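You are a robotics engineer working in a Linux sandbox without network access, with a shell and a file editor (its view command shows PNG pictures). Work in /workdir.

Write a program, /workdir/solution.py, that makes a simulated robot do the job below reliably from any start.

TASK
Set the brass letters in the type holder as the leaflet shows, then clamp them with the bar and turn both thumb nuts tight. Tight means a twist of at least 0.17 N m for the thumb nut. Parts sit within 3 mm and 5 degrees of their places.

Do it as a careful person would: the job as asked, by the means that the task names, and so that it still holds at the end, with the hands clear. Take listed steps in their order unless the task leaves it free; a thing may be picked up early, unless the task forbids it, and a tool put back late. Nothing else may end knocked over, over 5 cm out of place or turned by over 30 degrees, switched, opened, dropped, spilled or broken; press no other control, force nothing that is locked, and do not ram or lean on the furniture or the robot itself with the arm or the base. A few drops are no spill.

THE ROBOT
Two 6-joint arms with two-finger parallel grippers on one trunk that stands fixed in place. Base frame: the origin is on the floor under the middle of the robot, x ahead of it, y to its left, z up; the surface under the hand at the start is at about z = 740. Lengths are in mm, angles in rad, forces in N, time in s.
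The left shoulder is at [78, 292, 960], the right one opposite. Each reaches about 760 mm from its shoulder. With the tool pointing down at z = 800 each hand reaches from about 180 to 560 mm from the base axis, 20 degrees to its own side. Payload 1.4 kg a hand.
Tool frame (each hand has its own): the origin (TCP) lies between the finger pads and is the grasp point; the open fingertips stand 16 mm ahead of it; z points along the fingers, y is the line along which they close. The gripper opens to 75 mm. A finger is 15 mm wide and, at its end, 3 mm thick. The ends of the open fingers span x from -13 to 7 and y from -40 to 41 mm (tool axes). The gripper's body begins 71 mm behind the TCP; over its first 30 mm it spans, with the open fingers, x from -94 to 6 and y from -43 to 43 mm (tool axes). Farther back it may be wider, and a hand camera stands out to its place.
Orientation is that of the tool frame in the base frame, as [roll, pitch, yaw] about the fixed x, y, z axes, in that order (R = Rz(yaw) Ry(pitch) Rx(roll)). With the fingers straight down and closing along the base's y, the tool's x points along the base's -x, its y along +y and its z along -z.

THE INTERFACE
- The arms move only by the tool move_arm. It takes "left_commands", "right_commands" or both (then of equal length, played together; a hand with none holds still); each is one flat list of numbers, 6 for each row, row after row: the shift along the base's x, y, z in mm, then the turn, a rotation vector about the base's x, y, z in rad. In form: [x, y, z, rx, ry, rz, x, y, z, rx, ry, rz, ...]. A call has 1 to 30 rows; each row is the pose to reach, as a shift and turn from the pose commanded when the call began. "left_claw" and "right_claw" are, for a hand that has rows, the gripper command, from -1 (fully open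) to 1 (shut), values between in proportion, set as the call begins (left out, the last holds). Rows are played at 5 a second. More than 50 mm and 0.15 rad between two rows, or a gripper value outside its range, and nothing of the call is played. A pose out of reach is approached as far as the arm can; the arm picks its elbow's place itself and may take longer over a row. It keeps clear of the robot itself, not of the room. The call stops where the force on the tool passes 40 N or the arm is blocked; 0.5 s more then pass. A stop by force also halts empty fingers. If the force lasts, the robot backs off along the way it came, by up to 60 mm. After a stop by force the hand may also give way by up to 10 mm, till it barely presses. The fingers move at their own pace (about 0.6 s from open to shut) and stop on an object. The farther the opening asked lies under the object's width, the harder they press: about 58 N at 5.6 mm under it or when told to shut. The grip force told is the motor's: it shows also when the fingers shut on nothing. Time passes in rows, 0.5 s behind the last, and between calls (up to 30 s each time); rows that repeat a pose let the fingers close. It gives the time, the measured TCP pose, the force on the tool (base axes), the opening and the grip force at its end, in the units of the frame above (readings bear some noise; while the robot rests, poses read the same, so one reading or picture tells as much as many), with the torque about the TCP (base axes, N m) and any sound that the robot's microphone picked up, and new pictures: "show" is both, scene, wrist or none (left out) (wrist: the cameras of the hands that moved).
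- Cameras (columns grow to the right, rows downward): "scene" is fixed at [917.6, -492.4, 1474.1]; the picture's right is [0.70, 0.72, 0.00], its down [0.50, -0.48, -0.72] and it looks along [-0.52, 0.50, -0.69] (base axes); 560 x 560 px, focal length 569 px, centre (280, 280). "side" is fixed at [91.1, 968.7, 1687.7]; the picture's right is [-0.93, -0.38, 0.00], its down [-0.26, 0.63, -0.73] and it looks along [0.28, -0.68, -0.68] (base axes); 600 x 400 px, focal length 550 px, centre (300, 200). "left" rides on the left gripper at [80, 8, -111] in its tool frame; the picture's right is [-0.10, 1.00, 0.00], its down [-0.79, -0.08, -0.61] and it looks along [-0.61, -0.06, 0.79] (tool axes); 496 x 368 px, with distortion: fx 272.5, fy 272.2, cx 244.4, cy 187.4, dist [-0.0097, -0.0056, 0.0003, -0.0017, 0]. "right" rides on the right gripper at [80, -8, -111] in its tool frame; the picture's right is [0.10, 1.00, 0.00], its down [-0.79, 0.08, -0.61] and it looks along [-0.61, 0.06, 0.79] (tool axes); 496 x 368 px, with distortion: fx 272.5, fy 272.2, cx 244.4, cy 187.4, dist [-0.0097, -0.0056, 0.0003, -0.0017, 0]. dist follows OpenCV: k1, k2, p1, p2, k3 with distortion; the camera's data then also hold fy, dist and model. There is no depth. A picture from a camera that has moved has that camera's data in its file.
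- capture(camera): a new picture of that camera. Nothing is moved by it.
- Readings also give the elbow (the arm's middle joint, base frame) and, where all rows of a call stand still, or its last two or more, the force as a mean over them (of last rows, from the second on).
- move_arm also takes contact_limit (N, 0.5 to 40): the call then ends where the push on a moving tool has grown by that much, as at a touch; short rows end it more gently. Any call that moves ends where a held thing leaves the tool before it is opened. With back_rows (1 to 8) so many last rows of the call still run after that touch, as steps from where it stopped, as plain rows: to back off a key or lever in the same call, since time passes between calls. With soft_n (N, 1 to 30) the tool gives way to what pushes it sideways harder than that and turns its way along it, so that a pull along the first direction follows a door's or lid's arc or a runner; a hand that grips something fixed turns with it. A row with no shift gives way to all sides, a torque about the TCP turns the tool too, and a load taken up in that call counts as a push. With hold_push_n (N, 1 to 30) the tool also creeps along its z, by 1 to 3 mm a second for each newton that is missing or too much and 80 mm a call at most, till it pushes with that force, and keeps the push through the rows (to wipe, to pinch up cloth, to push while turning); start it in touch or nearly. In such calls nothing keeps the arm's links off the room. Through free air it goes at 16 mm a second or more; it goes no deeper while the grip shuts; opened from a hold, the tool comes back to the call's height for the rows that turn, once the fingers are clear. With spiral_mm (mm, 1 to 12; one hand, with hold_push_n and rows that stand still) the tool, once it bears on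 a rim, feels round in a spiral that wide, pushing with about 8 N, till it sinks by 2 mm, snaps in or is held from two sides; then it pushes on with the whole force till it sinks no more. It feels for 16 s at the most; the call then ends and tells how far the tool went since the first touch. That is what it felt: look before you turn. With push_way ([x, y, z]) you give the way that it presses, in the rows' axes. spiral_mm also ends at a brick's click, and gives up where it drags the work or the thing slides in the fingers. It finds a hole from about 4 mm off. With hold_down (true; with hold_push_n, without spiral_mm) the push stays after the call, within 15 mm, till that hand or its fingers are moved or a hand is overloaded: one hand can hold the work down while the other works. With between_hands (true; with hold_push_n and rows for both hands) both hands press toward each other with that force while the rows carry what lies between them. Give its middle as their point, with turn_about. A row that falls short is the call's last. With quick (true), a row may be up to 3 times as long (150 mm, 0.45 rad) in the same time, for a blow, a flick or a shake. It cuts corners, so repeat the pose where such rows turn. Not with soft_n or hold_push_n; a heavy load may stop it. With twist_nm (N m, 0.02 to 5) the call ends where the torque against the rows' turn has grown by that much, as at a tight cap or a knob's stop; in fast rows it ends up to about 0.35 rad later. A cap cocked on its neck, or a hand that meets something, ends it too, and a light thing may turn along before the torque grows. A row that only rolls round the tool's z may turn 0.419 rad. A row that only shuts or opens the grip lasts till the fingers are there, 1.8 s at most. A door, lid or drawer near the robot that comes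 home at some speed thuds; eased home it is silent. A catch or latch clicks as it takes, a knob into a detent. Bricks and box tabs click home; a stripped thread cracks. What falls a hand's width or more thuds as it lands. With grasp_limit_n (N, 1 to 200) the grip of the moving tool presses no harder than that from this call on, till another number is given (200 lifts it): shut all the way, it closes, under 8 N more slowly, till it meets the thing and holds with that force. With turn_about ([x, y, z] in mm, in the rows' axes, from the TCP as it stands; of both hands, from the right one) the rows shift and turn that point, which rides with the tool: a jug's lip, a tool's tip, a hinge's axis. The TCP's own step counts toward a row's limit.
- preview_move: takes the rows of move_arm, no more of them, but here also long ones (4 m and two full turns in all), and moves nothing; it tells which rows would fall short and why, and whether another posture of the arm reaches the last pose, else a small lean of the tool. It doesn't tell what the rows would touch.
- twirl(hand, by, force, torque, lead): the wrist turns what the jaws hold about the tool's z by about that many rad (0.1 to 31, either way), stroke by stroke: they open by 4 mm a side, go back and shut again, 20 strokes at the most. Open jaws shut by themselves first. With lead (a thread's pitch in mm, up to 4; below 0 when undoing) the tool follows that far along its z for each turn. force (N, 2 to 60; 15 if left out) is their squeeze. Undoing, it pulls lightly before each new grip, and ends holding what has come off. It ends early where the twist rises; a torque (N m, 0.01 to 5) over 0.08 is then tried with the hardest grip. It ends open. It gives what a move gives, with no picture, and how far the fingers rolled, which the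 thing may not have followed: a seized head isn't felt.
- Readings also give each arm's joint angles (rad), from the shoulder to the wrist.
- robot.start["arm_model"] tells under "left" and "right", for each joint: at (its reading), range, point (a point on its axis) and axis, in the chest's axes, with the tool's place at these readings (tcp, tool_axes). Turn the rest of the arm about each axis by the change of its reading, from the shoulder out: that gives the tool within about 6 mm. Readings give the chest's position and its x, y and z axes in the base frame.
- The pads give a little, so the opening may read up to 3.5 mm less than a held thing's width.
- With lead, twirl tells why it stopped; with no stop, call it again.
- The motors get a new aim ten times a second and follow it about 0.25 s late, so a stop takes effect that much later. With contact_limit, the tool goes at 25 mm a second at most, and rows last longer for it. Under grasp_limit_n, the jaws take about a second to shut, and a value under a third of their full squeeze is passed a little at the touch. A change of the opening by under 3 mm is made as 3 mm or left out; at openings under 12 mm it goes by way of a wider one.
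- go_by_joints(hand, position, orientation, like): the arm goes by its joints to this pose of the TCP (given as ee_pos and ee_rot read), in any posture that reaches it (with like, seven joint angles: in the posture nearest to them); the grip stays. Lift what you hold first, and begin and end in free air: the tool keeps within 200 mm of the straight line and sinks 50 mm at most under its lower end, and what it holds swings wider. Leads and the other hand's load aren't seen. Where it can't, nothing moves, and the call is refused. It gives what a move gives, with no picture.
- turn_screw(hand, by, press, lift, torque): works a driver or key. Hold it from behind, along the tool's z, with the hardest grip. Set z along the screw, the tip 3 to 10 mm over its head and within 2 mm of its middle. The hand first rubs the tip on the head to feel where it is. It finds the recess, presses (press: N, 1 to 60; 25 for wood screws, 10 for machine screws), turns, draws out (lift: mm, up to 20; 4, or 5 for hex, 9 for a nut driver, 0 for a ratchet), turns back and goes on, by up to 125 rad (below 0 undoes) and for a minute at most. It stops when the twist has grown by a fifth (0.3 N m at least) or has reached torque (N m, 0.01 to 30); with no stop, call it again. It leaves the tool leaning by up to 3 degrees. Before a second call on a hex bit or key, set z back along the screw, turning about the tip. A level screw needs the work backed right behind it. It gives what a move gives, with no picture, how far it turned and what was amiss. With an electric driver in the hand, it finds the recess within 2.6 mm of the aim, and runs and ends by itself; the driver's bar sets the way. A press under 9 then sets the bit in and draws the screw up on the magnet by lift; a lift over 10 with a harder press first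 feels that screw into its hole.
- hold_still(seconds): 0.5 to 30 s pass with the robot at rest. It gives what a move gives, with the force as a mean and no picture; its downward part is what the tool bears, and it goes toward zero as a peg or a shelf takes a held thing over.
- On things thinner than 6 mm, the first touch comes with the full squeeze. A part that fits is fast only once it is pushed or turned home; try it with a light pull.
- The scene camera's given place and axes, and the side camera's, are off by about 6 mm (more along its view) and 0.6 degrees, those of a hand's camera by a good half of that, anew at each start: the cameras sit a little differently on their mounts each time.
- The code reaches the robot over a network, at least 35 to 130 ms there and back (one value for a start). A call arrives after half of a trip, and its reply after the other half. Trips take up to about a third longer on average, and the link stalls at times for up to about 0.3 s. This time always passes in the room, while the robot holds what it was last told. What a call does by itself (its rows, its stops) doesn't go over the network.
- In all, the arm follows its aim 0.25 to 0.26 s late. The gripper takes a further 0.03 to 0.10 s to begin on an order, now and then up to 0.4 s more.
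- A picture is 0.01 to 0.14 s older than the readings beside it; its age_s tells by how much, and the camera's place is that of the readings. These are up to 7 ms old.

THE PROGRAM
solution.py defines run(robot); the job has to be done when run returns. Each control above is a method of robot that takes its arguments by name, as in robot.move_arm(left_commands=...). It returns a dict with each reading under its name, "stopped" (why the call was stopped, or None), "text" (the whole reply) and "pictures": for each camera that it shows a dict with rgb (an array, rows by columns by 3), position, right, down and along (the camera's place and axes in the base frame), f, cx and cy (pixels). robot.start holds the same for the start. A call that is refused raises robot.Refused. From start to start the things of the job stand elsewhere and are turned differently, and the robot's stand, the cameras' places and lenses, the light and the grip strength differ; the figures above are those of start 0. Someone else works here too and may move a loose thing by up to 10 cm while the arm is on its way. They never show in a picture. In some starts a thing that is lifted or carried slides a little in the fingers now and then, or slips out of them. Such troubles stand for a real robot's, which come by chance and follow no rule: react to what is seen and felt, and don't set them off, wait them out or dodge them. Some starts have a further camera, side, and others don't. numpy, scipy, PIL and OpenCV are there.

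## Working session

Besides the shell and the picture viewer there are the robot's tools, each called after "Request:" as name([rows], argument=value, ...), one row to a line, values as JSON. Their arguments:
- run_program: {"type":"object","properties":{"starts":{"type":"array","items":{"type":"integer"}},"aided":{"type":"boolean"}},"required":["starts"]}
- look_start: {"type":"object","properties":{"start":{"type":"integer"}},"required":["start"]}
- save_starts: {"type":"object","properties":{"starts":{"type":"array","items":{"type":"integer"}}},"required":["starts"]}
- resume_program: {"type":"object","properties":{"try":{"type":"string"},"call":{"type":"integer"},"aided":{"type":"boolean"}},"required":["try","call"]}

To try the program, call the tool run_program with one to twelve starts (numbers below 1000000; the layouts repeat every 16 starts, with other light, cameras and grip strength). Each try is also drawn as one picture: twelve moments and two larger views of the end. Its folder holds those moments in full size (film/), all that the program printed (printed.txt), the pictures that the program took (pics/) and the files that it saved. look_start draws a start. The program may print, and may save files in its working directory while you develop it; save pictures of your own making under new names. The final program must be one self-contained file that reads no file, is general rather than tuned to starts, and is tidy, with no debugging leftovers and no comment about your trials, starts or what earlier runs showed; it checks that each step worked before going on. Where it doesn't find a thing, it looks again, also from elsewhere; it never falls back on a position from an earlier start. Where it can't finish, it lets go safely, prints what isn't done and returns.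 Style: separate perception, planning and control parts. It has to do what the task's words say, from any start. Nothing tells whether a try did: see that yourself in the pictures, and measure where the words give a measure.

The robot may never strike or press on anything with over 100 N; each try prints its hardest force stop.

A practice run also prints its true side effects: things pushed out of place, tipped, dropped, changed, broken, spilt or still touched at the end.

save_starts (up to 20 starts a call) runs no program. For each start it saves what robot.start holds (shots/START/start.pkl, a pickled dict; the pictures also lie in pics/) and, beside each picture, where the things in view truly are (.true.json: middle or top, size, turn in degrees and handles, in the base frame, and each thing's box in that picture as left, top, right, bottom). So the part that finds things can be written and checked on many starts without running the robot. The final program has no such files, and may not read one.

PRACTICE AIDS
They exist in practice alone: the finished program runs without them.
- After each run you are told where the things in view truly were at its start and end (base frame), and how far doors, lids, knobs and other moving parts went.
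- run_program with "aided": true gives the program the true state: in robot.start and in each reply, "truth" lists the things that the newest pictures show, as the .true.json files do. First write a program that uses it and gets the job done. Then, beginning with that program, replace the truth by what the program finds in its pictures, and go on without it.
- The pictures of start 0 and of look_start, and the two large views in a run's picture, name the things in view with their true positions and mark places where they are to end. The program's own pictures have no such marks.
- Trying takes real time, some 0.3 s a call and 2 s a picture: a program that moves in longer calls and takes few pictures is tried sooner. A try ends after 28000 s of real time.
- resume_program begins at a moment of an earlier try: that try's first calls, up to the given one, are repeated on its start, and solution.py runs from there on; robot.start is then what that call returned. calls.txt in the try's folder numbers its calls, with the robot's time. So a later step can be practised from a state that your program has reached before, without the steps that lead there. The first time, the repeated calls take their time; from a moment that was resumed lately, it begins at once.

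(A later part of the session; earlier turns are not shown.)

```bash
cd /workdir && cat src/60_grasp.py src/50_space.py src/55_route.py
```

```text
# ======================================================================================
# Planning: grasps, and putting a part down on the way to take it anew
# ======================================================================================

LIFT = 46.0  # parts are approached and left straight upward, by this much
TIPPED = 15 * DEG  # a block let go at this tilt falls flat
SLOT_TILT = 10  # degrees: a block enters its slot with one edge of its foot first
MARGINS = ((2.5, 12.0), (0.0, 8.0))  # clearance, and opening beyond the part's width: as a rule, and at a pinch


def pad_points(step, low):
    """Points on the inner face of a finger."""
    points = grid(np.arange(6, -25, -step), [0], np.arange(15, low, -step))
    return points[points[:, 0] > np.interp(points[:, 2], *FLARE)]


def pinches(height, rise, pitches):
    """Tool poses that take a flat thing at the origin from above, the fingers ending at a rise; and their costs."""
    tools = pointing_down(0 * Z, 0.0, np.multiply(pitches, DEG))
    pad = carry(tools, pad_points(1.0, 0))
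    lowest = pad[..., 2].min(1) - 1
    bearing = pad[..., 2] - lowest[:, None] < height - rise
    middle = (pad[..., 0] * bearing).sum(1) / bearing.sum(1)
    return shifted(tools, np.c_[-middle, 0 * middle, rise - lowest]), (35 / bearing.sum(1)) ** 2


NUT_PINCHES = pinches(NUT_HEIGHT, 2.7, range(-90, 91, 10))
BAR_PINCHES = pinches(BAR_HEIGHT, 1.2, range(-55, 56, 5))


@lru_cache(maxsize=None)
def grasps_of(kind):
    """Ways to hold a part: tool poses in its frame, the widths between the pads, and their costs."""
    if kind not in WIDTHS:
        (ways, effort), yaws = (BAR_PINCHES, (-90, 90)) if kind == "bar" else (NUT_PINCHES, range(0, 360, 15))
        tools = (spin(Z, np.multiply(yaws, DEG))[:, None] @ ways).reshape(-1, 4, 4)
        return tools, np.full(len(tools), 2 * SHAPES[kind].corners[:, 0].max()), np.tile(effort, len(yaws))
    frames = [(pose(19 * Z, np.pi / 2 * Z), BODY_DEPTH), (pose(18 * Z), WIDTHS[kind]),
              (pose(TYPE_HEIGHT / 2 * Z, np.pi / 2 * X), TYPE_HEIGHT)]
    flip, pitch, aside, deeper = grid((0, np.pi), range(-180, 180, 10), (-5, 0, 5), (-4, 0)).T
    ways = pointing_down(0 * Z, flip, pitch * DEG) @ pose(np.c_[aside, 0 * aside, deeper - TIP])
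    tools = np.concatenate([frame @ ways for frame, _ in frames])
    widths = np.repeat([width for _, width in frames], len(ways))
    pad = carry(tools, pad_points(2.0, -12))
    area = 4 * np.any([((pad > low) & (pad < high)).all(-1) for low, high in SHAPES[kind].boxes], 0).sum(1)
    on_foot = ((pad[..., 2] < FOOT_HEIGHT + 3) & (abs(pad[..., 1]) < WIDTHS[kind] / 2 + 3)).any(1)
    keep = (area > 60) & ~(on_foot & (abs(tools[:, 0, 1]) > 0.5))
    return tools[keep], widths[keep], (45 / area[keep]) ** 2 + 0.15 * abs(tools[keep, 2, 1])


def strain(calibration, side, tools):
    """How awkward tool poses are for an arm; infinite where it cannot take them."""
    q = calibration.joints(side, tools)
    slack = calibration.chains[side].slack(q)
    stretch = np.nan_to_num(q[..., 2]) - 0.24
    cost = 0.4 * np.exp(-np.maximum(slack, 0) / 0.12) + 0.6 * np.exp(-np.maximum(stretch - 0.2, 0) / 0.2)
    return np.where((slack > 0.07) & (stretch > 0.24), cost, np.inf)


def standoff(tools):
    """Where a hand comes from and goes back to: straight up, but along its fingers close to the robot's plate."""
    back = tools[..., :3, 2] / tools[..., 2:3, 2]
    return shifted(tools, LIFT * np.where(tools[..., :1, 3] < 220, back, Z))


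def grasp_costs(world, thing, places, least, play, ways=None):
    """The cost of each grasp with each arm, for a part at each of these poses."""
    grasps, widths = (ways or grasps_of(thing.kind))[:2]
    space, walls = world.space([thing]), Space(robot_solids(world.chains))
    tools = np.asarray(places)[:, None] @ grasps
    costs = np.full((len(tools), len(SIDES), len(grasps)), np.inf)
    at, which = np.nonzero(tools[..., 2, 2] < -np.cos(57 * DEG))
    tools = np.array([tools[at, which], standoff(tools[at, which])])
    strains = np.array([strain(world.calibration, side, tools).max(0) for side in SIDES]).T
    for width in set(widths):
        some = (widths[which] == width) & np.isfinite(strains).any(1)
        if some.any():
            low, high = tools[:, some]
            room = np.minimum(space.room(low, width + play), walls.room(high, width + play))
            cost = 0.5 * np.exp(-np.maximum(room, 0) / 3) + 0.25 * np.arccos(np.minimum(-low[:, 2, 2], 1)) ** 2
            costs[at[some], :, which[some]] = strains[some] + np.where(room > least, cost, np.inf)[:, None]
    return costs


def free_spots(world, thing):
    """Points on the table or a tray with room round them, near each arm and between both."""
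    spots = grid(np.arange(255, 480, 20), np.arange(-420, 421, 20), [TABLE])
    spots = spots[carry(inv(world.holder), spots)[:, 0] > -195]
    room = np.full(len(spots), 90.0)
    for index, half in enumerate((HOLDER_HALF, TRAY_HALF, TRAY_HALF)):
        depth = depth_in(spots, box(world.calibration.fixture(index), (*np.negative(half), -200), (*half, 200)))
        room = np.minimum(room, abs(depth) + 20 if index else depth)
        spots[depth < 0, 2] = FELT
    for solid in world.space([thing]).solids:
        if TABLE + 12 < corners(solid)[:, 2].max() < CRUISE:
            room = np.minimum(room, depth_in(spots + 8 * Z, solid))
    chosen = []
    for anchor in ((300, 0), (340, 0), (350, 200), (350, -200)):
        apart = np.min([norm(spots - spot) for spot in chosen + [0 * Z]], 0)
        merit = np.where((room > 45) & (apart > 50), room - 0.3 * norm(spots[:, :2] - anchor), -np.inf)
        if np.isfinite(merit.max()):
            chosen.append(spots[np.argmax(merit)])
    return chosen


def releases(thing):
    """The tilts at which a part can be let go on its way; one that is turned over may fall the last bit."""
    rest = int(np.argmax(RESTS[:, 2, :3] @ thing.pose[2, :3]))
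    if thing.kind == "nut" and not thing.upright:
        return spin(unit(np.cross(thing.pose[2, :3], Z)), np.array([0, 40, 140, 180]) * DEG)
    if rest == 0:
        return RESTS[:1]
    if rest == 5:
        return pose(turn=[(np.pi / 2 + TIPPED) * X, (LEAN + TIPPED) * Y, np.pi * X])
    return np.array([RESTS[rest], spin(unit(gap(RESTS[rest], RESTS[0])[3:]), TIPPED), RESTS[0]])


def stopovers(world, thing, rests):
    """Poses of a part with these tilts on the free spots."""
    turns = (spin(Z, np.arange(0, 360, 20 if thing.kind in WIDTHS else 30) * DEG)[:, None] @ rests).reshape(-1, 4, 4)
    return np.reshape([resting(thing.kind, turns, spot, spot[2]) for spot in free_spots(world, thing)], (-1, 4, 4))


@dataclass
class Move:
    """One pick and place, and the cost of the whole way of which it is the first step."""

    thing: Thing
    side: str
    grasp: np.ndarray
    width: float
    play: float
    target: np.ndarray
    last: bool
    cost: float


def plan_move(world, thing, goals, goal_costs):
    """The first move of the cheapest way to bring a part to one of its goal poses; None if there is none."""
    grasps, widths, effort = grasps_of(thing.kind)
    for penalty, (least, play) in enumerate(MARGINS):
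        taking = grasp_costs(world, thing, [thing.pose], least, play)[0] + 1 + effort + penalty
        for side, grasp in thing.barred:
            taking[SIDES.index(side), norm(gap(grasps, grasp)[:, 3:]) < 5 * DEG] = np.inf
        places, ending = goals, goal_costs
        if np.isfinite(taking.min()) and (taking + ending).min() > 2.6 + penalty and thing.kind != "bar":
            stops = stopovers(world, thing, releases(thing))
            costs = grasp_costs(world, thing, stops, least + 1, play)
            places = np.concatenate([goals, stops])
            for _ in range(3):
                onward = (costs + 1 + effort + ending.min(0)).min((1, 2))
                ending = np.concatenate([goal_costs, costs + onward[:, None, None]])
        total = taking + ending
        place, arm, k = np.unravel_index(np.argmin(total), total.shape)
        if np.isfinite(total.min()):
            return Move(thing, SIDES[arm], grasps[k], widths[k], play, places[place], place < len(goals), total.min())
    return None


def plan_aside(world, side, thing, hold, width):
    """For each free spot a pose in which a held part can be let go there, the best first; at a pinch a little higher."""
    stops = np.concatenate([shifted(stopovers(world, thing, releases(thing)), drop * Z) for drop in (0, 3, 7)])
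    costs = grasp_costs(world, thing, stops, 0.5, 8.0, (inv(hold)[None], np.array([width])))[:, SIDES.index(side), 0]
    costs += 1 - abs(stops[:, 2, 2]) + norm(stops[:, :3, 3] - thing.middle) / 1000 + np.repeat([0, 1, 2], len(stops) // 3)
    chosen = []
    for k in np.argsort(costs):
        if np.isfinite(costs[k]) and all(norm((stops[k] - other)[:2, 3]) > 35 for other in chosen):
            chosen.append(stops[k])
    return chosen


def plan_away(world, thing):
    """The next move toward standing a part upright on a free spot, where it is easy to see and to take."""
    goals = stopovers(world, thing, RESTS[:1] if thing.kind in WIDTHS else releases(thing))
    return plan_move(world, thing, goals, grasp_costs(world, thing, goals, 2.0, 9.0))


def plan_search(world, centre):
    """Points from above which the whole table is seen, the nearest to a centre first."""
    spots = carry(world.holder, grid(np.arange(-170, 200, 120), np.arange(-480, 481, 160), [20]))
    spots = spots[world.on_table(spots) & (spots[:, 0] > 200)]
    return [centre * (1, 1, 0) + (TABLE + 20) * Z, *spots[np.argsort(norm(spots - centre))]]


def slot_places(word, side, half):
    """The letters of a word, each with its pose in the holder when its row is closed up."""
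    ends = np.cumsum([WIDTHS[letter] for letter in word]) - half
    x = side * (SLOT_INNER + SLOT_OUTER) / 2
    return [(letter, pose((x, end - WIDTHS[letter] / 2, FLOOR))) for letter, end in zip(word, ends)]


def in_slot(world, goal, x, y, z, tilt=0.0, away=0.0):
    """A block's pose near its goal: shifted, its top leaning toward the robot and away from its neighbour."""
    axes = world.holder[:3, :3]
    return nudge(goal, np.r_[axes @ (x, y, z), axes @ (-away * DEG, -tilt * DEG, 0)])


def plan_letter(world, thing, place):
    """The next move toward setting a block in its slot, held so that the fingers stay off its neighbours."""
    goals = world.holder @ place @ spin(Z, np.array([0, np.pi][:1 + (thing.kind in "OI")]))
    costs = np.maximum(grasp_costs(world, thing, goals, 1.2, 0.0),
                       grasp_costs(world, thing, in_slot(world, goals, 0, 3, RAIL - FLOOR, SLOT_TILT), 0.5, 0.0))
    costs[..., abs(grasps_of(thing.kind)[0][:, 0, 1]) < 0.5] = np.inf
    return plan_move(world, thing, goals, costs)



# ======================================================================================
# Planning: the bar and the nuts
# ======================================================================================

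BAR_DROP = 2.5  # the fingers do not fit between the rows, so the bar is let go this far over the studs


def plan_bar(world, bar):
    """The move that brings the bar, held at its middle, over the studs."""
    goals = world.holder @ pose((STUD_TOP + BAR_DROP) * Z) @ spin(Z, np.array([0, np.pi]))
    return plan_move(world, bar, goals, grasp_costs(world, bar, goals, 0.5, 8.0))


def plan_bar_end(world, bar, end):
    """A move that takes the bar beyond the rows, by the hole over one stud, and brings it down."""
    ways, widths, effort = grasps_of("bar")
    hole, goal = STUDS[end], world.holder @ pose(BAR_SEAT * Z)
    spots = np.outer([0.86, 0.9, 0.95, 1.0], hole) + 0.8 * Z
    grasps = (pose(spots)[:, None] @ ways).reshape(-1, 4, 4)
    effort = (effort + norm(spots - hole)[:, None] / 200).ravel()
    costs = grasp_costs(world, bar, [bar.pose, goal], 0.3, 8.0, (grasps, np.resize(widths, len(grasps)))).max(0) + effort
    for side, grasp in bar.barred:
        costs[SIDES.index(side), norm(gap(grasps, grasp)[:, 3:]) < 3 * DEG] += 1
    arm, k = np.unravel_index(np.argmin(costs), costs.shape)
    return Move(bar, SIDES[arm], grasps[k], widths[0], 8.0, goal, True, costs[arm, k]) if np.isfinite(costs.min()) else None


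class Groping:
    """Keeps count of where a hole has been felt for, as shifts from where the stud's tip is thought to be."""

    SPOTS = grid(np.arange(-6, 6.1, 0.5), np.arange(-6, 6.1, 0.5), [0])

    def __init__(self):
        self.chance = np.exp(-norm(self.SPOTS) / 1.3)
        self.strays = []  # by how much each landing missed its aim
        self.heights = []

    def _covered(self, start, ends):
        """How surely the hole would have sunk on at each spot, in going from a start to each of some ends."""
        spots, ways = self.SPOTS - start * (1, 1, 0), (ends - start)[..., None, :] * (1, 1, 0)
        share = np.clip((spots * ways).sum(-1) / (norm(ways) ** 2 + 1e-6), 0, 1)
        return 0.85 * np.exp(-norm(spots - share[..., None] * ways) ** 2)

    def landing(self):
        """Where to aim next from above. The first landing is beside the hole, and tells the height of the tip."""
        if not self.strays:
            return 3.0 * X
        return self.SPOTS[np.argmax(self.chance)] - np.sum(self.strays, 0) / (len(self.strays) + 0.3) + max(self.heights) * Z

    def sweep(self, start):
        """Where to slide next."""
        gain = self._covered(start, self.SPOTS) @ self.chance / (norm(self.SPOTS - start * (1, 1, 0)) + 8)
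        return self.SPOTS[np.argmax(gain)] + max(self.heights) * Z

    def sank(self, start, end):
        """Take note of a touch that went from a start to an end. Tells whether the hole has sunk on."""
        self.heights.append(end[2])
        self.chance *= 1 - self._covered(start, end)
        return end[2] < max(self.heights) - 2.3


@dataclass
class Stroke:
    """A clockwise turn of a nut on its stud: the hold, the yaw at which it begins, and its angle."""

    side: str
    stud: np.ndarray
    pinch: np.ndarray
    yaw: float
    angle: float
    cost: float

    def tool(self, height, turned=0.0):
        """The tool's pose with the nut's underside at this height over the holder's base."""
        return shifted(self.stud, np.multiply.outer(height, Z)) @ spin(Z, self.yaw - np.asarray(turned)) @ self.pinch


def plan_strokes(world, end, without):
    """For each arm, and each way to pinch a nut, the longest stroke on a stud."""
    stud, step = world.holder @ pose(STUDS[end]), 10 * DEG
    ways, effort = NUT_PINCHES
    heights = pose(np.outer([CLAMPED + 1, STUD_TOP], Z))
    tools = stud @ heights[:, None, None] @ spin(Z, -step * np.arange(36)) @ ways[:, None]
    upright = ways[:, 2, 2] < -np.cos(45 * DEG)
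    free = np.zeros(tools.shape[1:3], bool)
    free[upright] = world.space(without).room(tools[:, upright], 2 * NUT_RADIUS + 10).min(0) > 1.5
    strokes = []
    for side in SIDES:
        costs = np.where(free, strain(world.calibration, side, tools).max(0), np.inf)
        starts = strain(world.calibration, side, standoff(tools[1]))
        worst = np.maximum.accumulate([np.roll(costs, -k, 1) for k in range(19)])[3:]
        worst = np.maximum(worst, starts) + 9 / np.arange(3, 19)[:, None, None]
        best = [np.unravel_index(np.argmin(worst[:, way]), worst[:, way].shape) for way in range(len(ways))]
        strokes.append([Stroke(side, stud, ways[way], -step * first, step * (steps + 3),
                               worst[steps, way, first] + effort[way] + 1 + ways[way, 2, 2])
                        for way, (steps, first) in enumerate(best)])
    return strokes


def plan_nut(world, nut, end):
    """The next move toward having a nut in the fingers at the start of a stroke, and that stroke."""
    strokes, grasps = plan_strokes(world, end, [nut]), grasps_of("nut")[0]
    costs = np.array([np.resize([stroke.cost for stroke in row], len(grasps)) for row in strokes])
    move = plan_move(world, nut, strokes[0][0].stud[None], (costs - min(costs.min(), 9))[None])
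    if not move:
        return None, None
    row = strokes[SIDES.index(move.side)]
    return move, row[np.argmin(norm(gap(grasps, move.grasp))) % len(row)]
# ======================================================================================
# Planning: free space
# ======================================================================================

CRUISE = TABLE + 62  # above this height nothing loose stands on the table


def box(place, low, high):
    """A box given by its extent in a frame: pose of its middle and half sizes."""
    low, high = np.array(low, float), np.array(high, float)
    return place @ pose((low + high) / 2), (high - low) / 2


def corners(solid):
    return carry(solid[0], grid([-1, 1], [-1, 1], [-1, 1]) * solid[1])


def depth_in(points, solid):
    """Signed distance of points from a box."""
    over = abs((points - solid[0][:3, 3]) @ solid[0][:3, :3]) - solid[1]
    return norm(np.maximum(over, 0)) + np.minimum(over.max(-1), 0)


def hand_points(opening):
    """Balls (x, y, z, radius; tool frame) that stand for the fingers, the gripper and the camera."""
    balls = []
    for z in (15, 12, 9, 6, 3, 0, -5, -10, -22, -36, -50, -62):
        far, thick = np.interp(z, *FLARE) + 1, np.interp(z, (-62, -36, -10, 15), (30, 15, 8, 2))
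        xs = np.linspace(6, far, int((6 - far) / 14) + 2)
        for y in {opening / 2 + 1, opening / 2 + thick - 1}:
            balls.append(grid(xs, [-y, y], [z], [1 if z > -20 else 3]))
    balls.append(grid(np.linspace(-86, -2, 5), np.linspace(-36, 36, 4), [-80], [10]))
    balls.append(grid([-44], [0], [-115, -145, -175], [33]))
    balls.append(grid(np.linspace(0, 66, 5), [0], [-126], [9]))
    balls.append([[87, 0, -120, 22]])
    return np.vstack(balls)


class Space:
    """The obstacles round the hands, as boxes."""

    def __init__(self, solids):
        self.solids = list(solids)

    def distances(self, tools, balls, up_to=30.0):
        """For each tool pose, the distance of each of these balls from the nearest obstacle."""
        tools = np.asarray(tools)
        points = carry(tools.reshape(-1, 4, 4), balls[:, :3]).reshape(-1, 3)
        radius = np.tile(balls[:, 3], len(points) // len(balls))
        least = np.minimum(points[:, 2] - TABLE - radius, up_to)
        low = np.flatnonzero(points[:, 2] - radius < CRUISE + up_to)
        for solid in self.solids:
            span = corners(solid)
            near = low if span[:, 2].max() < CRUISE else np.arange(len(points))
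            for axis in range(3):
                apart = abs(points[near, axis] - solid[0][axis, 3]) - radius[near]
                near = near[apart < np.ptp(span[:, axis]) / 2 + up_to]
            least[near] = np.minimum(least[near], depth_in(points[near], solid) - radius[near])
        return least.reshape(*tools.shape[:-2], len(balls))

    def clearance(self, tools, balls):
        return self.distances(tools, balls).min(-1)

    def room(self, tools, opening):
        """The clearance of a hand at work; its body is to keep farther off than its fingertips."""
        balls = hand_points(opening)
        return (self.distances(tools, balls, 18.0) - 6.0 * (balls[:, 2] < -15)).min(-1)


def robot_solids(chains):
    """The plate that carries the arms, and the arms' feet."""
    solids = [box(np.eye(4), (-150, -440, 794), (157, 440, 859))]
    for chain in chains.values():
        for turn in (0, 45 * DEG):
            solids.append(box(pose(chain.base, turn * Z), (-48, -48, -100), (48, 48, 120)))
    return solids


def leaflet_solids(holder):
    """The leaflet stands behind the holder and leans away from it."""
    return [box(holder @ pose((146, 0, 0), 30 * DEG * Y), (0, -255, -20), (200, 180, 320))]


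def joint_line(a, b, step=0.085):
    """Joint path from a to b that starts and ends gently."""
    count = int(np.max(abs(b - a) * [1.3, 1.3, 1.1, 0.8, 0.8, 0.7]) / step * 1.3) + 3
    t = np.arange(1, count + 1) / count
    return a + np.outer(0.4 * t + 0.6 * t * t * (3 - 2 * t), b - a)


def plan_route(calibration, side, space, balls, start, goal):
    """Joint paths from start to goal that keep clear of everything, the best first."""
    chain = calibration.chains[side]
    ends = calibration.tool(side, np.array([start, goal]))
    ways = [[]]
    for shift in ((0, 0, 35), (0, 0, 80), (45, 0, 30), (80, 0, 70)):
        lifted = calibration.joints(side, shifted(ends, shift))
        lifted = [q for q in lifted if chain.slack(q) > 0.03]
        ways += [[q] for q in lifted] + [lifted]
    for azimuth in (start[0], (start[0] + goal[0]) / 2, goal[0]):
        middle = np.array([azimuth, 0.15, 1.65, 1.15, 0, (start[5] + goal[5]) / 2])
        ways += [way[:1] + [middle] + way[1:] for way in ways[:13:3]]
    needed = min(14.0, space.clearance(ends, balls).min() - 0.5)
    for way in ways:
        stops = [start, *way, goal]
        path = np.vstack([joint_line(a, b) for a, b in zip(stops, stops[1:])])
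        tools = calibration.tool(side, path)
        from_ends = norm(tools[:, None, :3, 3] - ends[:, :3, 3]).min(1)
        if (space.clearance(tools, balls) >= np.minimum(needed + 0.25 * np.maximum(from_ends - 15, 0), 16.0)).all():
            yield path


def plan_vantage(calibration, side, space, balls, q, target, distance, sight=-Z, yaw=None):
    """Joint angles from which the camera sees a target well, looking along `sight` if it can; best first."""
    chain, mount = calibration.chains[side], calibration.mount(side)
    yaws, pitches, rolls = (grid(np.arange(-180, 180, 15), np.arange(-45, 46, 10), np.arange(-45, 46, 15)) * DEG).T
    tools = pointing_down((0, 0, 0), yaws, pitches) @ spin(X, rolls)
    ray = unit(np.array([-0.33, 0, 1]))
    tools[:, :3, 3] = target - tools[:, :3, :3] @ (mount[:3, 3] + distance * ray)
    joints = calibration.joints(side, tools)
    cost = np.arccos(np.clip(tools[:, :3, :3] @ ray @ sight, -1, 1)) + 0.06 * np.nan_to_num(norm(joints - q))
    if yaw is not None:
        cost += 0.5 * abs(np.angle(np.exp(1j * (yaws - yaw))))
    order = [k for k in np.argsort(cost) if chain.slack(joints[k]) > 0.1 and joints[k, 2] > 0.55][:150]
    if not order:
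        return []
    low = (carry(tools[order], balls[:, :3])[..., 2] - balls[:, 3]).min(1)
    beam = np.c_[mount[:3, 3] + np.outer(np.arange(20, distance - 45, 10), ray), np.zeros(len(np.arange(20, distance - 45, 10)))]
    clear = (space.clearance(tools[order], balls) > 15) & (space.clearance(tools[order], beam) > 6)
    return joints[order][clear & (low > CRUISE - 8)]
```

```bash
cd /workdir && cat src/10_base.py src/20_kit.py src/70_hand.py
```

```text
"""Sets the brass letters in the type holder, lays the clamp bar and tightens both thumb nuts.

Parts: geometry and knowledge of the kit, perception, planning, control, and the job itself.
Lengths are in mm, angles in rad, forces in N. Poses are 4 x 4 matrices in the base frame.
"""
from copy import copy
from dataclasses import astuple, dataclass, field, replace
from functools import lru_cache

import cv2
import numpy as np
from scipy.ndimage import map_coordinates
from scipy.spatial.transform import Rotation

# ======================================================================================
# Geometry
# ======================================================================================

DEG = np.pi / 180
X, Y, Z = np.eye(3)


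def pose(at=(0, 0, 0), turn=(0, 0, 0)):
    """Pose (or a stack of poses) from a position and a rotation vector."""
    at, turn = np.broadcast_arrays(np.asarray(at, float), np.asarray(turn, float))
    out = np.zeros(at.shape[:-1] + (4, 4))
    out[..., :3, :3] = Rotation.from_rotvec(turn.reshape(-1, 3).copy()).as_matrix().reshape(at.shape + (3,))
    out[..., :3, 3] = at
    out[..., 3, 3] = 1
    return out


def spin(axis, angle):
    return pose(turn=np.multiply.outer(angle, axis))


def inv(a):
    return np.linalg.inv(a)


def carry(a, points):
    """Points of a frame, given in the frame in which its pose is given."""
    points = np.asarray(points, float)
    moved = points @ np.swapaxes(a[..., :3, :3], -1, -2)
    return moved + (a[..., None, :3, 3] if points.ndim > 1 else a[..., :3, 3])


def nudge(a, step):
    """Shift a pose by step[:3] and turn it about its own origin by step[3:] (outer axes)."""
    step = np.asarray(step, float)
    out = pose(turn=step[..., 3:]) @ a
    out[..., :3, 3] = a[..., :3, 3] + step[..., :3]
    return out


def shifted(a, shift):
    return pose(shift) @ a


def gap(a, b):
    """The step that nudges pose b onto pose a."""
    turn = a[..., :3, :3] @ np.swapaxes(b[..., :3, :3], -1, -2)
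    vector = Rotation.from_matrix(turn.reshape(-1, 3, 3)).as_rotvec().reshape(turn.shape[:-1])
    return np.concatenate([a[..., :3, 3] - b[..., :3, 3], vector], -1)


def norm(v):
    return np.linalg.norm(v, axis=-1)


def unit(v):
    return v / (norm(v)[..., None] + 1e-12)


def heading(v):
    return np.arctan2(v[..., 1], v[..., 0])


def grid(*axes):
    return np.stack(np.meshgrid(*axes, indexing="ij"), -1).reshape(-1, len(axes)).astype(float)


def lever(offset):
    """Matrices that give the motion of points at these offsets for a step of their body."""
    offset = np.asarray(offset, float)
    turned = np.swapaxes(np.cross(np.eye(3), offset[..., None, :]), -1, -2)
    return np.concatenate([np.broadcast_to(np.eye(3), turned.shape), turned], -1)


def pointing_down(at, yaw=0.0, pitch=0.0):
    """A tool pose: fingers down, turned by yaw, then leaning away from the camera by pitch."""
    return pose(at) @ spin(Z, yaw) @ spin(Y, np.pi - np.asarray(pitch))


class Chain:
    """Kinematics of one arm: a turning base, three links in a plane and a two-axis wrist."""

    LINKS = np.array([[20.0, 0, 0], [0, 0, 264], [-60, 0, 245], [0, 0, 74]])
    TOOL = np.array([44.1, 0, 166.3])
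    MASSES = np.array([0.7, 1.2, 0.95, 0.85, 0.4])  # kg at shoulder, elbow, wrist, its centre, tool

    def __init__(self, start, side):
        model = start["arm_model"][side]
        chest = np.array(start["chest position"], float)
        self.base = chest + [*model["point"][0][:2], model["point"][1][2]]
        self.limits = np.array(model["range"], float)[[0, 1, 3, 4, 5, 6]]
        self.limits[0] = -2.2, 2.2
        self.limits[4] -= np.pi / 2

    def frames(self, q):
        """Tool pose, and a point on the axis and the axis of each joint."""
        q = np.asarray(q, float)
        frame = pose(self.base) @ spin(Z, q[..., 0])
        points, axes = [frame[..., :3, 3]], [frame[..., :3, 2]]
        for joint, (link, axis) in enumerate(zip([*self.LINKS, 0 * Z], [Y, Y, Y, X, Z]), 1):
            frame = frame @ pose(link, np.multiply.outer(q[..., joint], axis))
            points.append(frame[..., :3, 3])
            axes.append(frame[..., :3, :3] @ axis)
        return frame @ pose(self.TOOL), np.stack(points, -2), np.stack(axes, -2)

    def tool(self, q):
        return self.frames(q)[0]

    def mechanics(self, q):
        """Tool pose, Jacobian, and the torques (N m) that the arm's weight puts on its joints."""
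        tool, points, axes = self.frames(q)
        reach = tool[..., None, :3, 3] - points
        jacobian = np.swapaxes(np.concatenate([np.cross(axes, reach), axes], -1), -1, -2)
        spots = np.concatenate([points[..., 1:5, :], carry(tool, [[-35, 0, -85]])], -2)
        arms = np.cross(axes[..., None, :], spots[..., None, :, :] - points[..., None, :])[..., 2]
        borne = np.arange(5) >= np.array([0, 0, 1, 2, 3, 4])[:, None]
        return tool, jacobian, -0.00981 * (arms * borne) @ self.MASSES

    def joints(self, tool):
        """Joint angles for tool poses; NaN where the arm is too short."""
        wrist = carry(tool, -self.TOOL) - self.base
        q1 = heading(wrist)
        rest = (spin(Z, -q1) @ tool)[..., :3, :3]
        pitch = np.arctan2(rest[..., 0, 2], rest[..., 2, 2]) % (2 * np.pi)
        q5 = -np.arcsin(np.clip(rest[..., 1, 2], -1, 1))
        q6 = np.arctan2(rest[..., 1, 0], rest[..., 1, 1])
        links = self.LINKS[:, 2] + 1j * self.LINKS[:, 0]
        span = wrist[..., 2] + 1j * norm(wrist[..., :2]) - links[0] - links[3] * np.exp(1j * pitch)
        upper, fore = abs(links[1]), abs(links[2])
        cosine = (abs(span) ** 2 - upper ** 2 - fore ** 2) / (2 * upper * fore)
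        bend = np.arccos(np.where(abs(cosine) < 1, cosine, np.nan))
        q2 = np.angle(span) - np.angle(upper + fore * np.exp(1j * bend))
        q3 = bend - np.angle(links[2])
        return np.stack([q1, q2, q3, pitch - q2 - q3, q5, q6], -1)

    def slack(self, q):
        """How far the joints are from their stops and the elbow from being stretched."""
        room = np.minimum(q - self.limits[:, 0], self.limits[:, 1] - q).min(-1)
        return np.nan_to_num(room, nan=-1.0)


# ======================================================================================
# What is known of the hand, the kit and the leaflet
# ======================================================================================

SIDES = ("left", "right")
OPEN = 75.0
TIP = 16.0  # the fingertips stand this far ahead of the TCP
FLARE = ((-62, -50, -36, -22, -10, 0, 8, 16), (-92, -68, -50, -36, -25, -16, -10, -6.5))  # far edge: z, x
TABLE, FELT = 740.0, 748.0

# The holder's frame lies under its middle; x points from the red stripe to the far slot.
HOLDER_HALF = (43.0, 135.0)
FLOOR, RAIL, SPINE, BAR_SEAT, STUD_TOP = 8.0, 16.0, 17.0, 19.0, 37.0
SLOT_INNER, SLOT_OUTER = 8.5, 32.3
STRIPE = (-40.7, -34.5, 125.5)
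STUD_Y = 112.5
STUDS = np.array([[0, -STUD_Y, 0], [0, STUD_Y, 0]])
PITCH, THREAD_TOP = 1.0, 33.0  # a nut slips on a stud till its underside is at THREAD_TOP
FELT_HALF, TRAY_HALF = (139.0, 104.0), (145.0, 110.0)

# The leaflet: each word runs from -y to +y in its slot, glyph tops toward +x.
ROWS = (("ORRAVEL", 1, 70.2), ("ATELIER", -1, 63.8))  # word, side of the spine, half length
SPARES = "FP"

# Kinds of edges: the change of colour on going outward across them.
DARK, LIGHT, BLUE, RED, BRASS, STEEL, STEEL_FOOT = range(7)
EDGE_COLOURS = np.array([[1 / 3, 1 / 3, 1 / 3], [-1 / 3, -1 / 3, -1 / 3], [0.5, 0, -0.5], [-0.5, 0.5, 0]], np.float32)


@dataclass
class Outline:
    """Points on the edges of a body, each with the edge's direction, outward side and kind."""

    points: np.ndarray
    along: np.ndarray
    outward: np.ndarray
    kind: np.ndarray

    @staticmethod
    def of(edges, spacing):
        rows = []
        for a, b, outward, kind in edges:
            a, b = np.array(a, float), np.array(b, float)
            count = max(1, int(norm(b - a) / spacing))
            for t in (np.arange(count) + 0.75) / (count + 0.5):
                rows.append([*(a + t * (b - a)), *unit(b - a), *outward, kind])
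        rows = np.array(rows).reshape(-1, 10)
        return Outline(rows[:, :3], rows[:, 3:6], rows[:, 6:9], rows[:, 9].astype(int))

    def at(self, place):
        turn = place[:3, :3].T
        return Outline(carry(place, self.points), self.along @ turn, self.outward @ turn, self.kind)

    def seen_from(self, eye):
        """Without the lower edges of sides that are turned away from a camera, or nearly so."""
        return self[(self.kind != STEEL_FOOT) | ((unit(eye - self.points) * self.outward).sum(1) > 0.2)]

    def __add__(self, other):
        return Outline(*map(np.concatenate, zip(astuple(self), astuple(other))))

    def __getitem__(self, keep):
        return Outline(self.points[keep], self.along[keep], self.outward[keep], self.kind[keep])


def rectangle(x0, x1, half_y, z, kind):
    return [((x0, -half_y, z), (x0, half_y, z), -X, kind), ((x1, -half_y, z), (x1, half_y, z), X, kind),
            ((x0, -half_y, z), (x1, -half_y, z), -Y, kind), ((x0, half_y, z), (x1, half_y, z), Y, kind)]


def holder_outline():
    edges = rectangle(*STRIPE, RAIL, RED)
    x, y = HOLDER_HALF
    for _, s, half in ROWS:
        inner, outer = s * SLOT_INNER, s * SLOT_OUTER
        edges.append(((s * x, -y, RAIL), (s * x, y, RAIL), s * X, DARK))
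        edges.append(((outer, -half, RAIL), (outer, half, RAIL), -s * X, LIGHT))
        edges.append(((inner, -half, SPINE), (inner, half, SPINE), s * X, LIGHT))
        for end in (1, -1):
            edges.append(((inner, end * y, RAIL), (s * x, end * y, RAIL), end * Y, DARK))
            edges.append(((inner, end * half, RAIL), (outer, end * half, RAIL), -end * Y, LIGHT))
    return Outline.of(edges, 4.0)


TRAY_OUTLINE = Outline.of(rectangle(-FELT_HALF[0], *FELT_HALF, FELT - TABLE, BLUE), 6.0)
TRAY_RIMS = [grid(*[(s * inner, s * outer) if axis == across else (-outer, outer)
                    for axis, (inner, outer) in enumerate(zip(FELT_HALF, TRAY_HALF))], (0, FELT - TABLE))
             for across in (0, 1) for s in (1, -1)]
FIXTURE_OUTLINES = (holder_outline(), TRAY_OUTLINE, TRAY_OUTLINE)  # holder, left tray, right tray


def finger_outline(opening):
    """The edges of both fingertips that the hand's own camera sees against the background."""
    edges, y = [], opening / 2
    for s in (1, -1):
        edges += [((7, s * (y + 2.55), 14.5), (7, s * (y + 5.17), 0), s * Y, DARK),
                  ((5, s * (y + 0.23), 15.5), (-7, s * (y + 0.4), 15.5), -s * Y, DARK),
                  ((5.8, s * (y + 0.5), TIP), (5.8, s * (y + 1.3), TIP), X, DARK),
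                  ((5.8, s * (y + 0.9), TIP), (5.8, s * (y + 1.7), TIP), X, DARK)]
    return Outline.of(edges, 1.0)


def hand_solids(opening):
    """Convex pieces that cover what the hand hides from its camera (tool frame)."""
    solids = [grid([-96, 8], [-45, 45], [-69, -101])]
    for s in (1, -1):
        y = opening / 2
        for levels in (((16, -7, 3), (-6, -22, 8)), ((-6, -22, 8), (-45, -58, 20)), ((-45, -58, 20), (-76, -96, 32))):
            solids.append(np.vstack([grid([7, x], [s * y, s * (y + thick)], [z]) for z, x, thick in levels]))
    return solids


# ======================================================================================
# Control: one arm with soft, sticking joints
# ======================================================================================


class Interrupted(Exception):
    """A step did not go as meant; the job looks at things anew."""


class Hand:
    """Moves one arm along joint paths, making up for its friction, and takes its pictures."""

    STIFFNESS = np.array([80.0, 80, 80, 10, 10, 10])  # N m / rad
    SAG = np.array([0, -0.17, -0.18, 0, 0, 0]) * DEG
    SWAY = np.array([1, 1, -1, 1, 1, 1])

    def __init__(self, robot, side, chain, calibration):
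        self.robot, self.side, self.chain, self.calibration = robot, side, chain, calibration
        self.read(robot.start)
        self.aim = chain.tool(self.q)  # the pose last commanded, as far as it is known
        self.aim_known = False
        self.stickiness = np.ones(6)
        self.lash = np.zeros(6)
        self.bias = np.eye(4)  # from the calibrated pose to the one last seen; good nearby only
        self.held, self.hold, self.width = None, np.eye(4), 0.0  # a part, its pose in the tool, its width

    def read(self, reply):
        get = lambda name: np.array(reply[f"{self.side}_{name}"], float)
        self.q = self.chain.joints(pose(get("ee_pos"), Rotation.from_euler("xyz", get("ee_rot")).as_rotvec()))
        self.opening = float(get("opening"))
        self.reply = reply

    @property
    def tool(self):
        return self.bias @ self.calibration.tool(self.side, self.q, self.lash)

    def joints(self, tool):
        return self.calibration.joints(self.side, inv(self.bias) @ tool)

    def can_take(self, tools):
        return bool((self.chain.slack(self.joints(tools)) > 0.025).all())

    def balls(self, opening=None):
        """The hand and what it holds."""
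        balls = hand_points(max(self.opening, opening or 0))
        if self.held is None:
            return balls
        points = carry(self.hold, SHAPES[self.held.kind].points[::5])
        return np.vstack([balls, np.c_[points, np.zeros(len(points))]])

    def friction(self, q):
        """How far each joint trails its command before it moves."""
        usual = np.broadcast_to([0.42, 0.25, 0.85, 0.78, 0.9, 0.7], np.shape(q)).copy()
        usual[..., 1] += 0.112 * abs(self.chain.mechanics(q)[2][..., 1])
        return usual * DEG * self.stickiness

    def lean(self, q, force=(0, 0, 0), torque=(0, 0, 0)):
        """How far the command must lie from q to bear the load and exert this force and torque."""
        load = WEIGHTS.get(self.held.kind, 0.9) if self.held else 0.0
        wrench = np.r_[(np.asarray(force, float) + load * Z) / 1000, torque]
        return self.SAG + wrench @ self.chain.mechanics(q)[1] / self.STIFFNESS

    def _rows(self, tools):
        rows, last = gap(tools, self.aim), 0 * Z
        for row in rows:  # a turn goes on beyond half a circle without a jump
            last = row[3:] = min(row[3:], row[3:] - 2 * np.pi * unit(row[3:]), key=lambda turn: norm(turn - last))
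        return [float(value) for value in rows.ravel()]

    def reaches(self, path):
        """Whether the robot would follow this joint path without meeting itself."""
        some = np.linspace(0, len(path) - 1, min(len(path), 30)).round().astype(int)
        try:
            reply = self.robot.preview_move(**{f"{self.side}_commands": self._rows(self.chain.tool(path[some]))})
        except self.robot.Refused:
            return False
        return "every row is in reach" in reply["text"]

    def play(self, commands, opening=None, **options):
        """Command these joint angles, one a row."""
        commands = np.clip(commands, self.chain.limits[:, 0] + 0.003, self.chain.limits[:, 1] - 0.003)
        tools, last = [], self.aim
        for tool in self.chain.tool(commands):
            step = gap(tool, last)
            count = int(max(norm(step[:3]) / 48, norm(step[3:]) / 0.145)) + 1
            tools += [nudge(last, step * (k + 1) / count) for k in range(count)]
            last = tool
        if opening is not None:
            options[f"{self.side}_claw"] = float(np.clip(1 - 2 * opening / OPEN, -1, 1))
        for part in np.array_split(np.array(tools), (len(tools) + 29) // 30):
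            self.read(self.robot.move_arm(**{f"{self.side}_commands": self._rows(part)}, **options))
            self.aim = part[-1]
            trouble = self.reply["stopped"] or next((text for text in ("out of reach", "short") if text in self.reply["text"]), None)
            if trouble:
                self.aim, self.aim_known = self.chain.tool(self.q + self.SAG), False
                raise Interrupted(f"the {self.side} arm stopped: {trouble}")

    def glide(self, path, opening=None, force=(0, 0, 0), free=True):
        """Follow a joint path, a point a row, leading each joint by its friction."""
        path = np.asarray(path)
        steps = np.diff(np.vstack([self.q, path]), axis=0)
        ahead = steps + np.vstack([steps[1:], 0 * steps[:1]])
        way = np.clip(ahead / (0.12 * DEG), -1, 1)
        commands = path + self.lean(path[-1], force)
        led = commands + 0.85 * way * self.friction(path)
        self.play([*led, led[-1], led[-1], commands[-1]], opening)
        self.lash = np.where(abs(way[-1]) == 1, way[-1], self.lash)
        if free and self.aim_known and len(path) > 2:
            steady = (abs(way[-3:].sum(0)) == 3) & (abs(steps[-3:].sum(0)) > 1.5 * DEG)
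            behind = (path[-1] - self.q) * way[-1] / self.friction(self.q)
            self.stickiness = np.clip(self.stickiness + 0.15 * steady * np.clip(behind, -0.5, 0.5), 0.65, 1.5)

    def shaken(self, q, rows, high=1.55, low=0.7, joints=1.0):
        """Commands that rock the joints about q, ever less, so that friction lets them find it."""
        swing = np.linspace(high, low, rows) * (-1.0) ** (np.arange(rows) // 2)
        return [*(q + swing[:, None] * self.SWAY * joints * self.friction(q)), q]

    def settle(self, q, rows=12, free=True):
        """Come to rest at q, from nearby."""
        self.play(self.shaken(q + self.lean(q), rows))
        self.lash = np.zeros(6)
        if free:
            error = gap(self.chain.tool(self.q), self.chain.tool(q))
            self.aim = nudge(self.aim, error * (0.25 if self.aim_known else 1.0))

    def find_aim(self):
        """Learn, in free air, which pose the arm is commanded to."""
        while not self.aim_known:
            q = self.q
            self.settle(q, 20)
            self.aim_known = abs(self.q - q).max() < 0.6 * DEG

    def line(self, goals, step=12.0):
        """Joint path of straight moves through true tool poses."""
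        start, tools = self.tool, []
        for goal in np.reshape(goals, (-1, 4, 4)):
            whole = gap(goal, start)
            count = int(max(norm(whole[:3]) / step, norm(whole[3:]) * 250 / step)) + 1
            tools.append(nudge(start, np.outer(np.arange(1, count + 1) / count, whole)))
            start = goal
        if not self.can_take(np.concatenate(tools)):
            raise Interrupted(f"the {self.side} arm does not reach that far")
        return self.joints(np.concatenate(tools))

    def go(self, goals, step=12.0, force=(0, 0, 0), free=True):
        self.glide(self.line(goals, step), force=force, free=free)

    def arrive(self, goal, within):
        """Go to a pose in free air and come to rest close to it."""
        self.go(goal)
        for rows in (8, 14):
            error = gap(goal, self.tool)
            if norm(error[:3]) + 20 * norm(error[3:]) > within:
                self.settle(self.joints(goal), rows)

    def press(self, goal, force, rows=8, high=1.3):
        """Bear on what is in the way at a pose, with a force, shaking off the joints' friction."""
        q = self.line(goal)[-1]
        self.play(self.shaken(q + self.lean(q, force), rows, high))

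    def twist(self):
        """The torque with which what the hand holds resists a clockwise turn."""
        return self.reply[f"{self.side}_ft_torque"][2]

    def relax(self):
        """Stop bearing on anything."""
        self.play([self.q + self.lean(self.q)] * 2)

    def grip(self, opening, force=200.0, rows=2):
        """Open or shut the fingers while the arm holds still."""
        self.read(self.robot.move_arm(**{f"{self.side}_commands": [0.0] * 6 * rows, "grasp_limit_n": force,
                                         f"{self.side}_claw": float(np.clip(1 - 2 * opening / OPEN, -1, 1))}))

    def picture(self):
        return self.robot.capture(camera=self.side)["pictures"][self.side]
```

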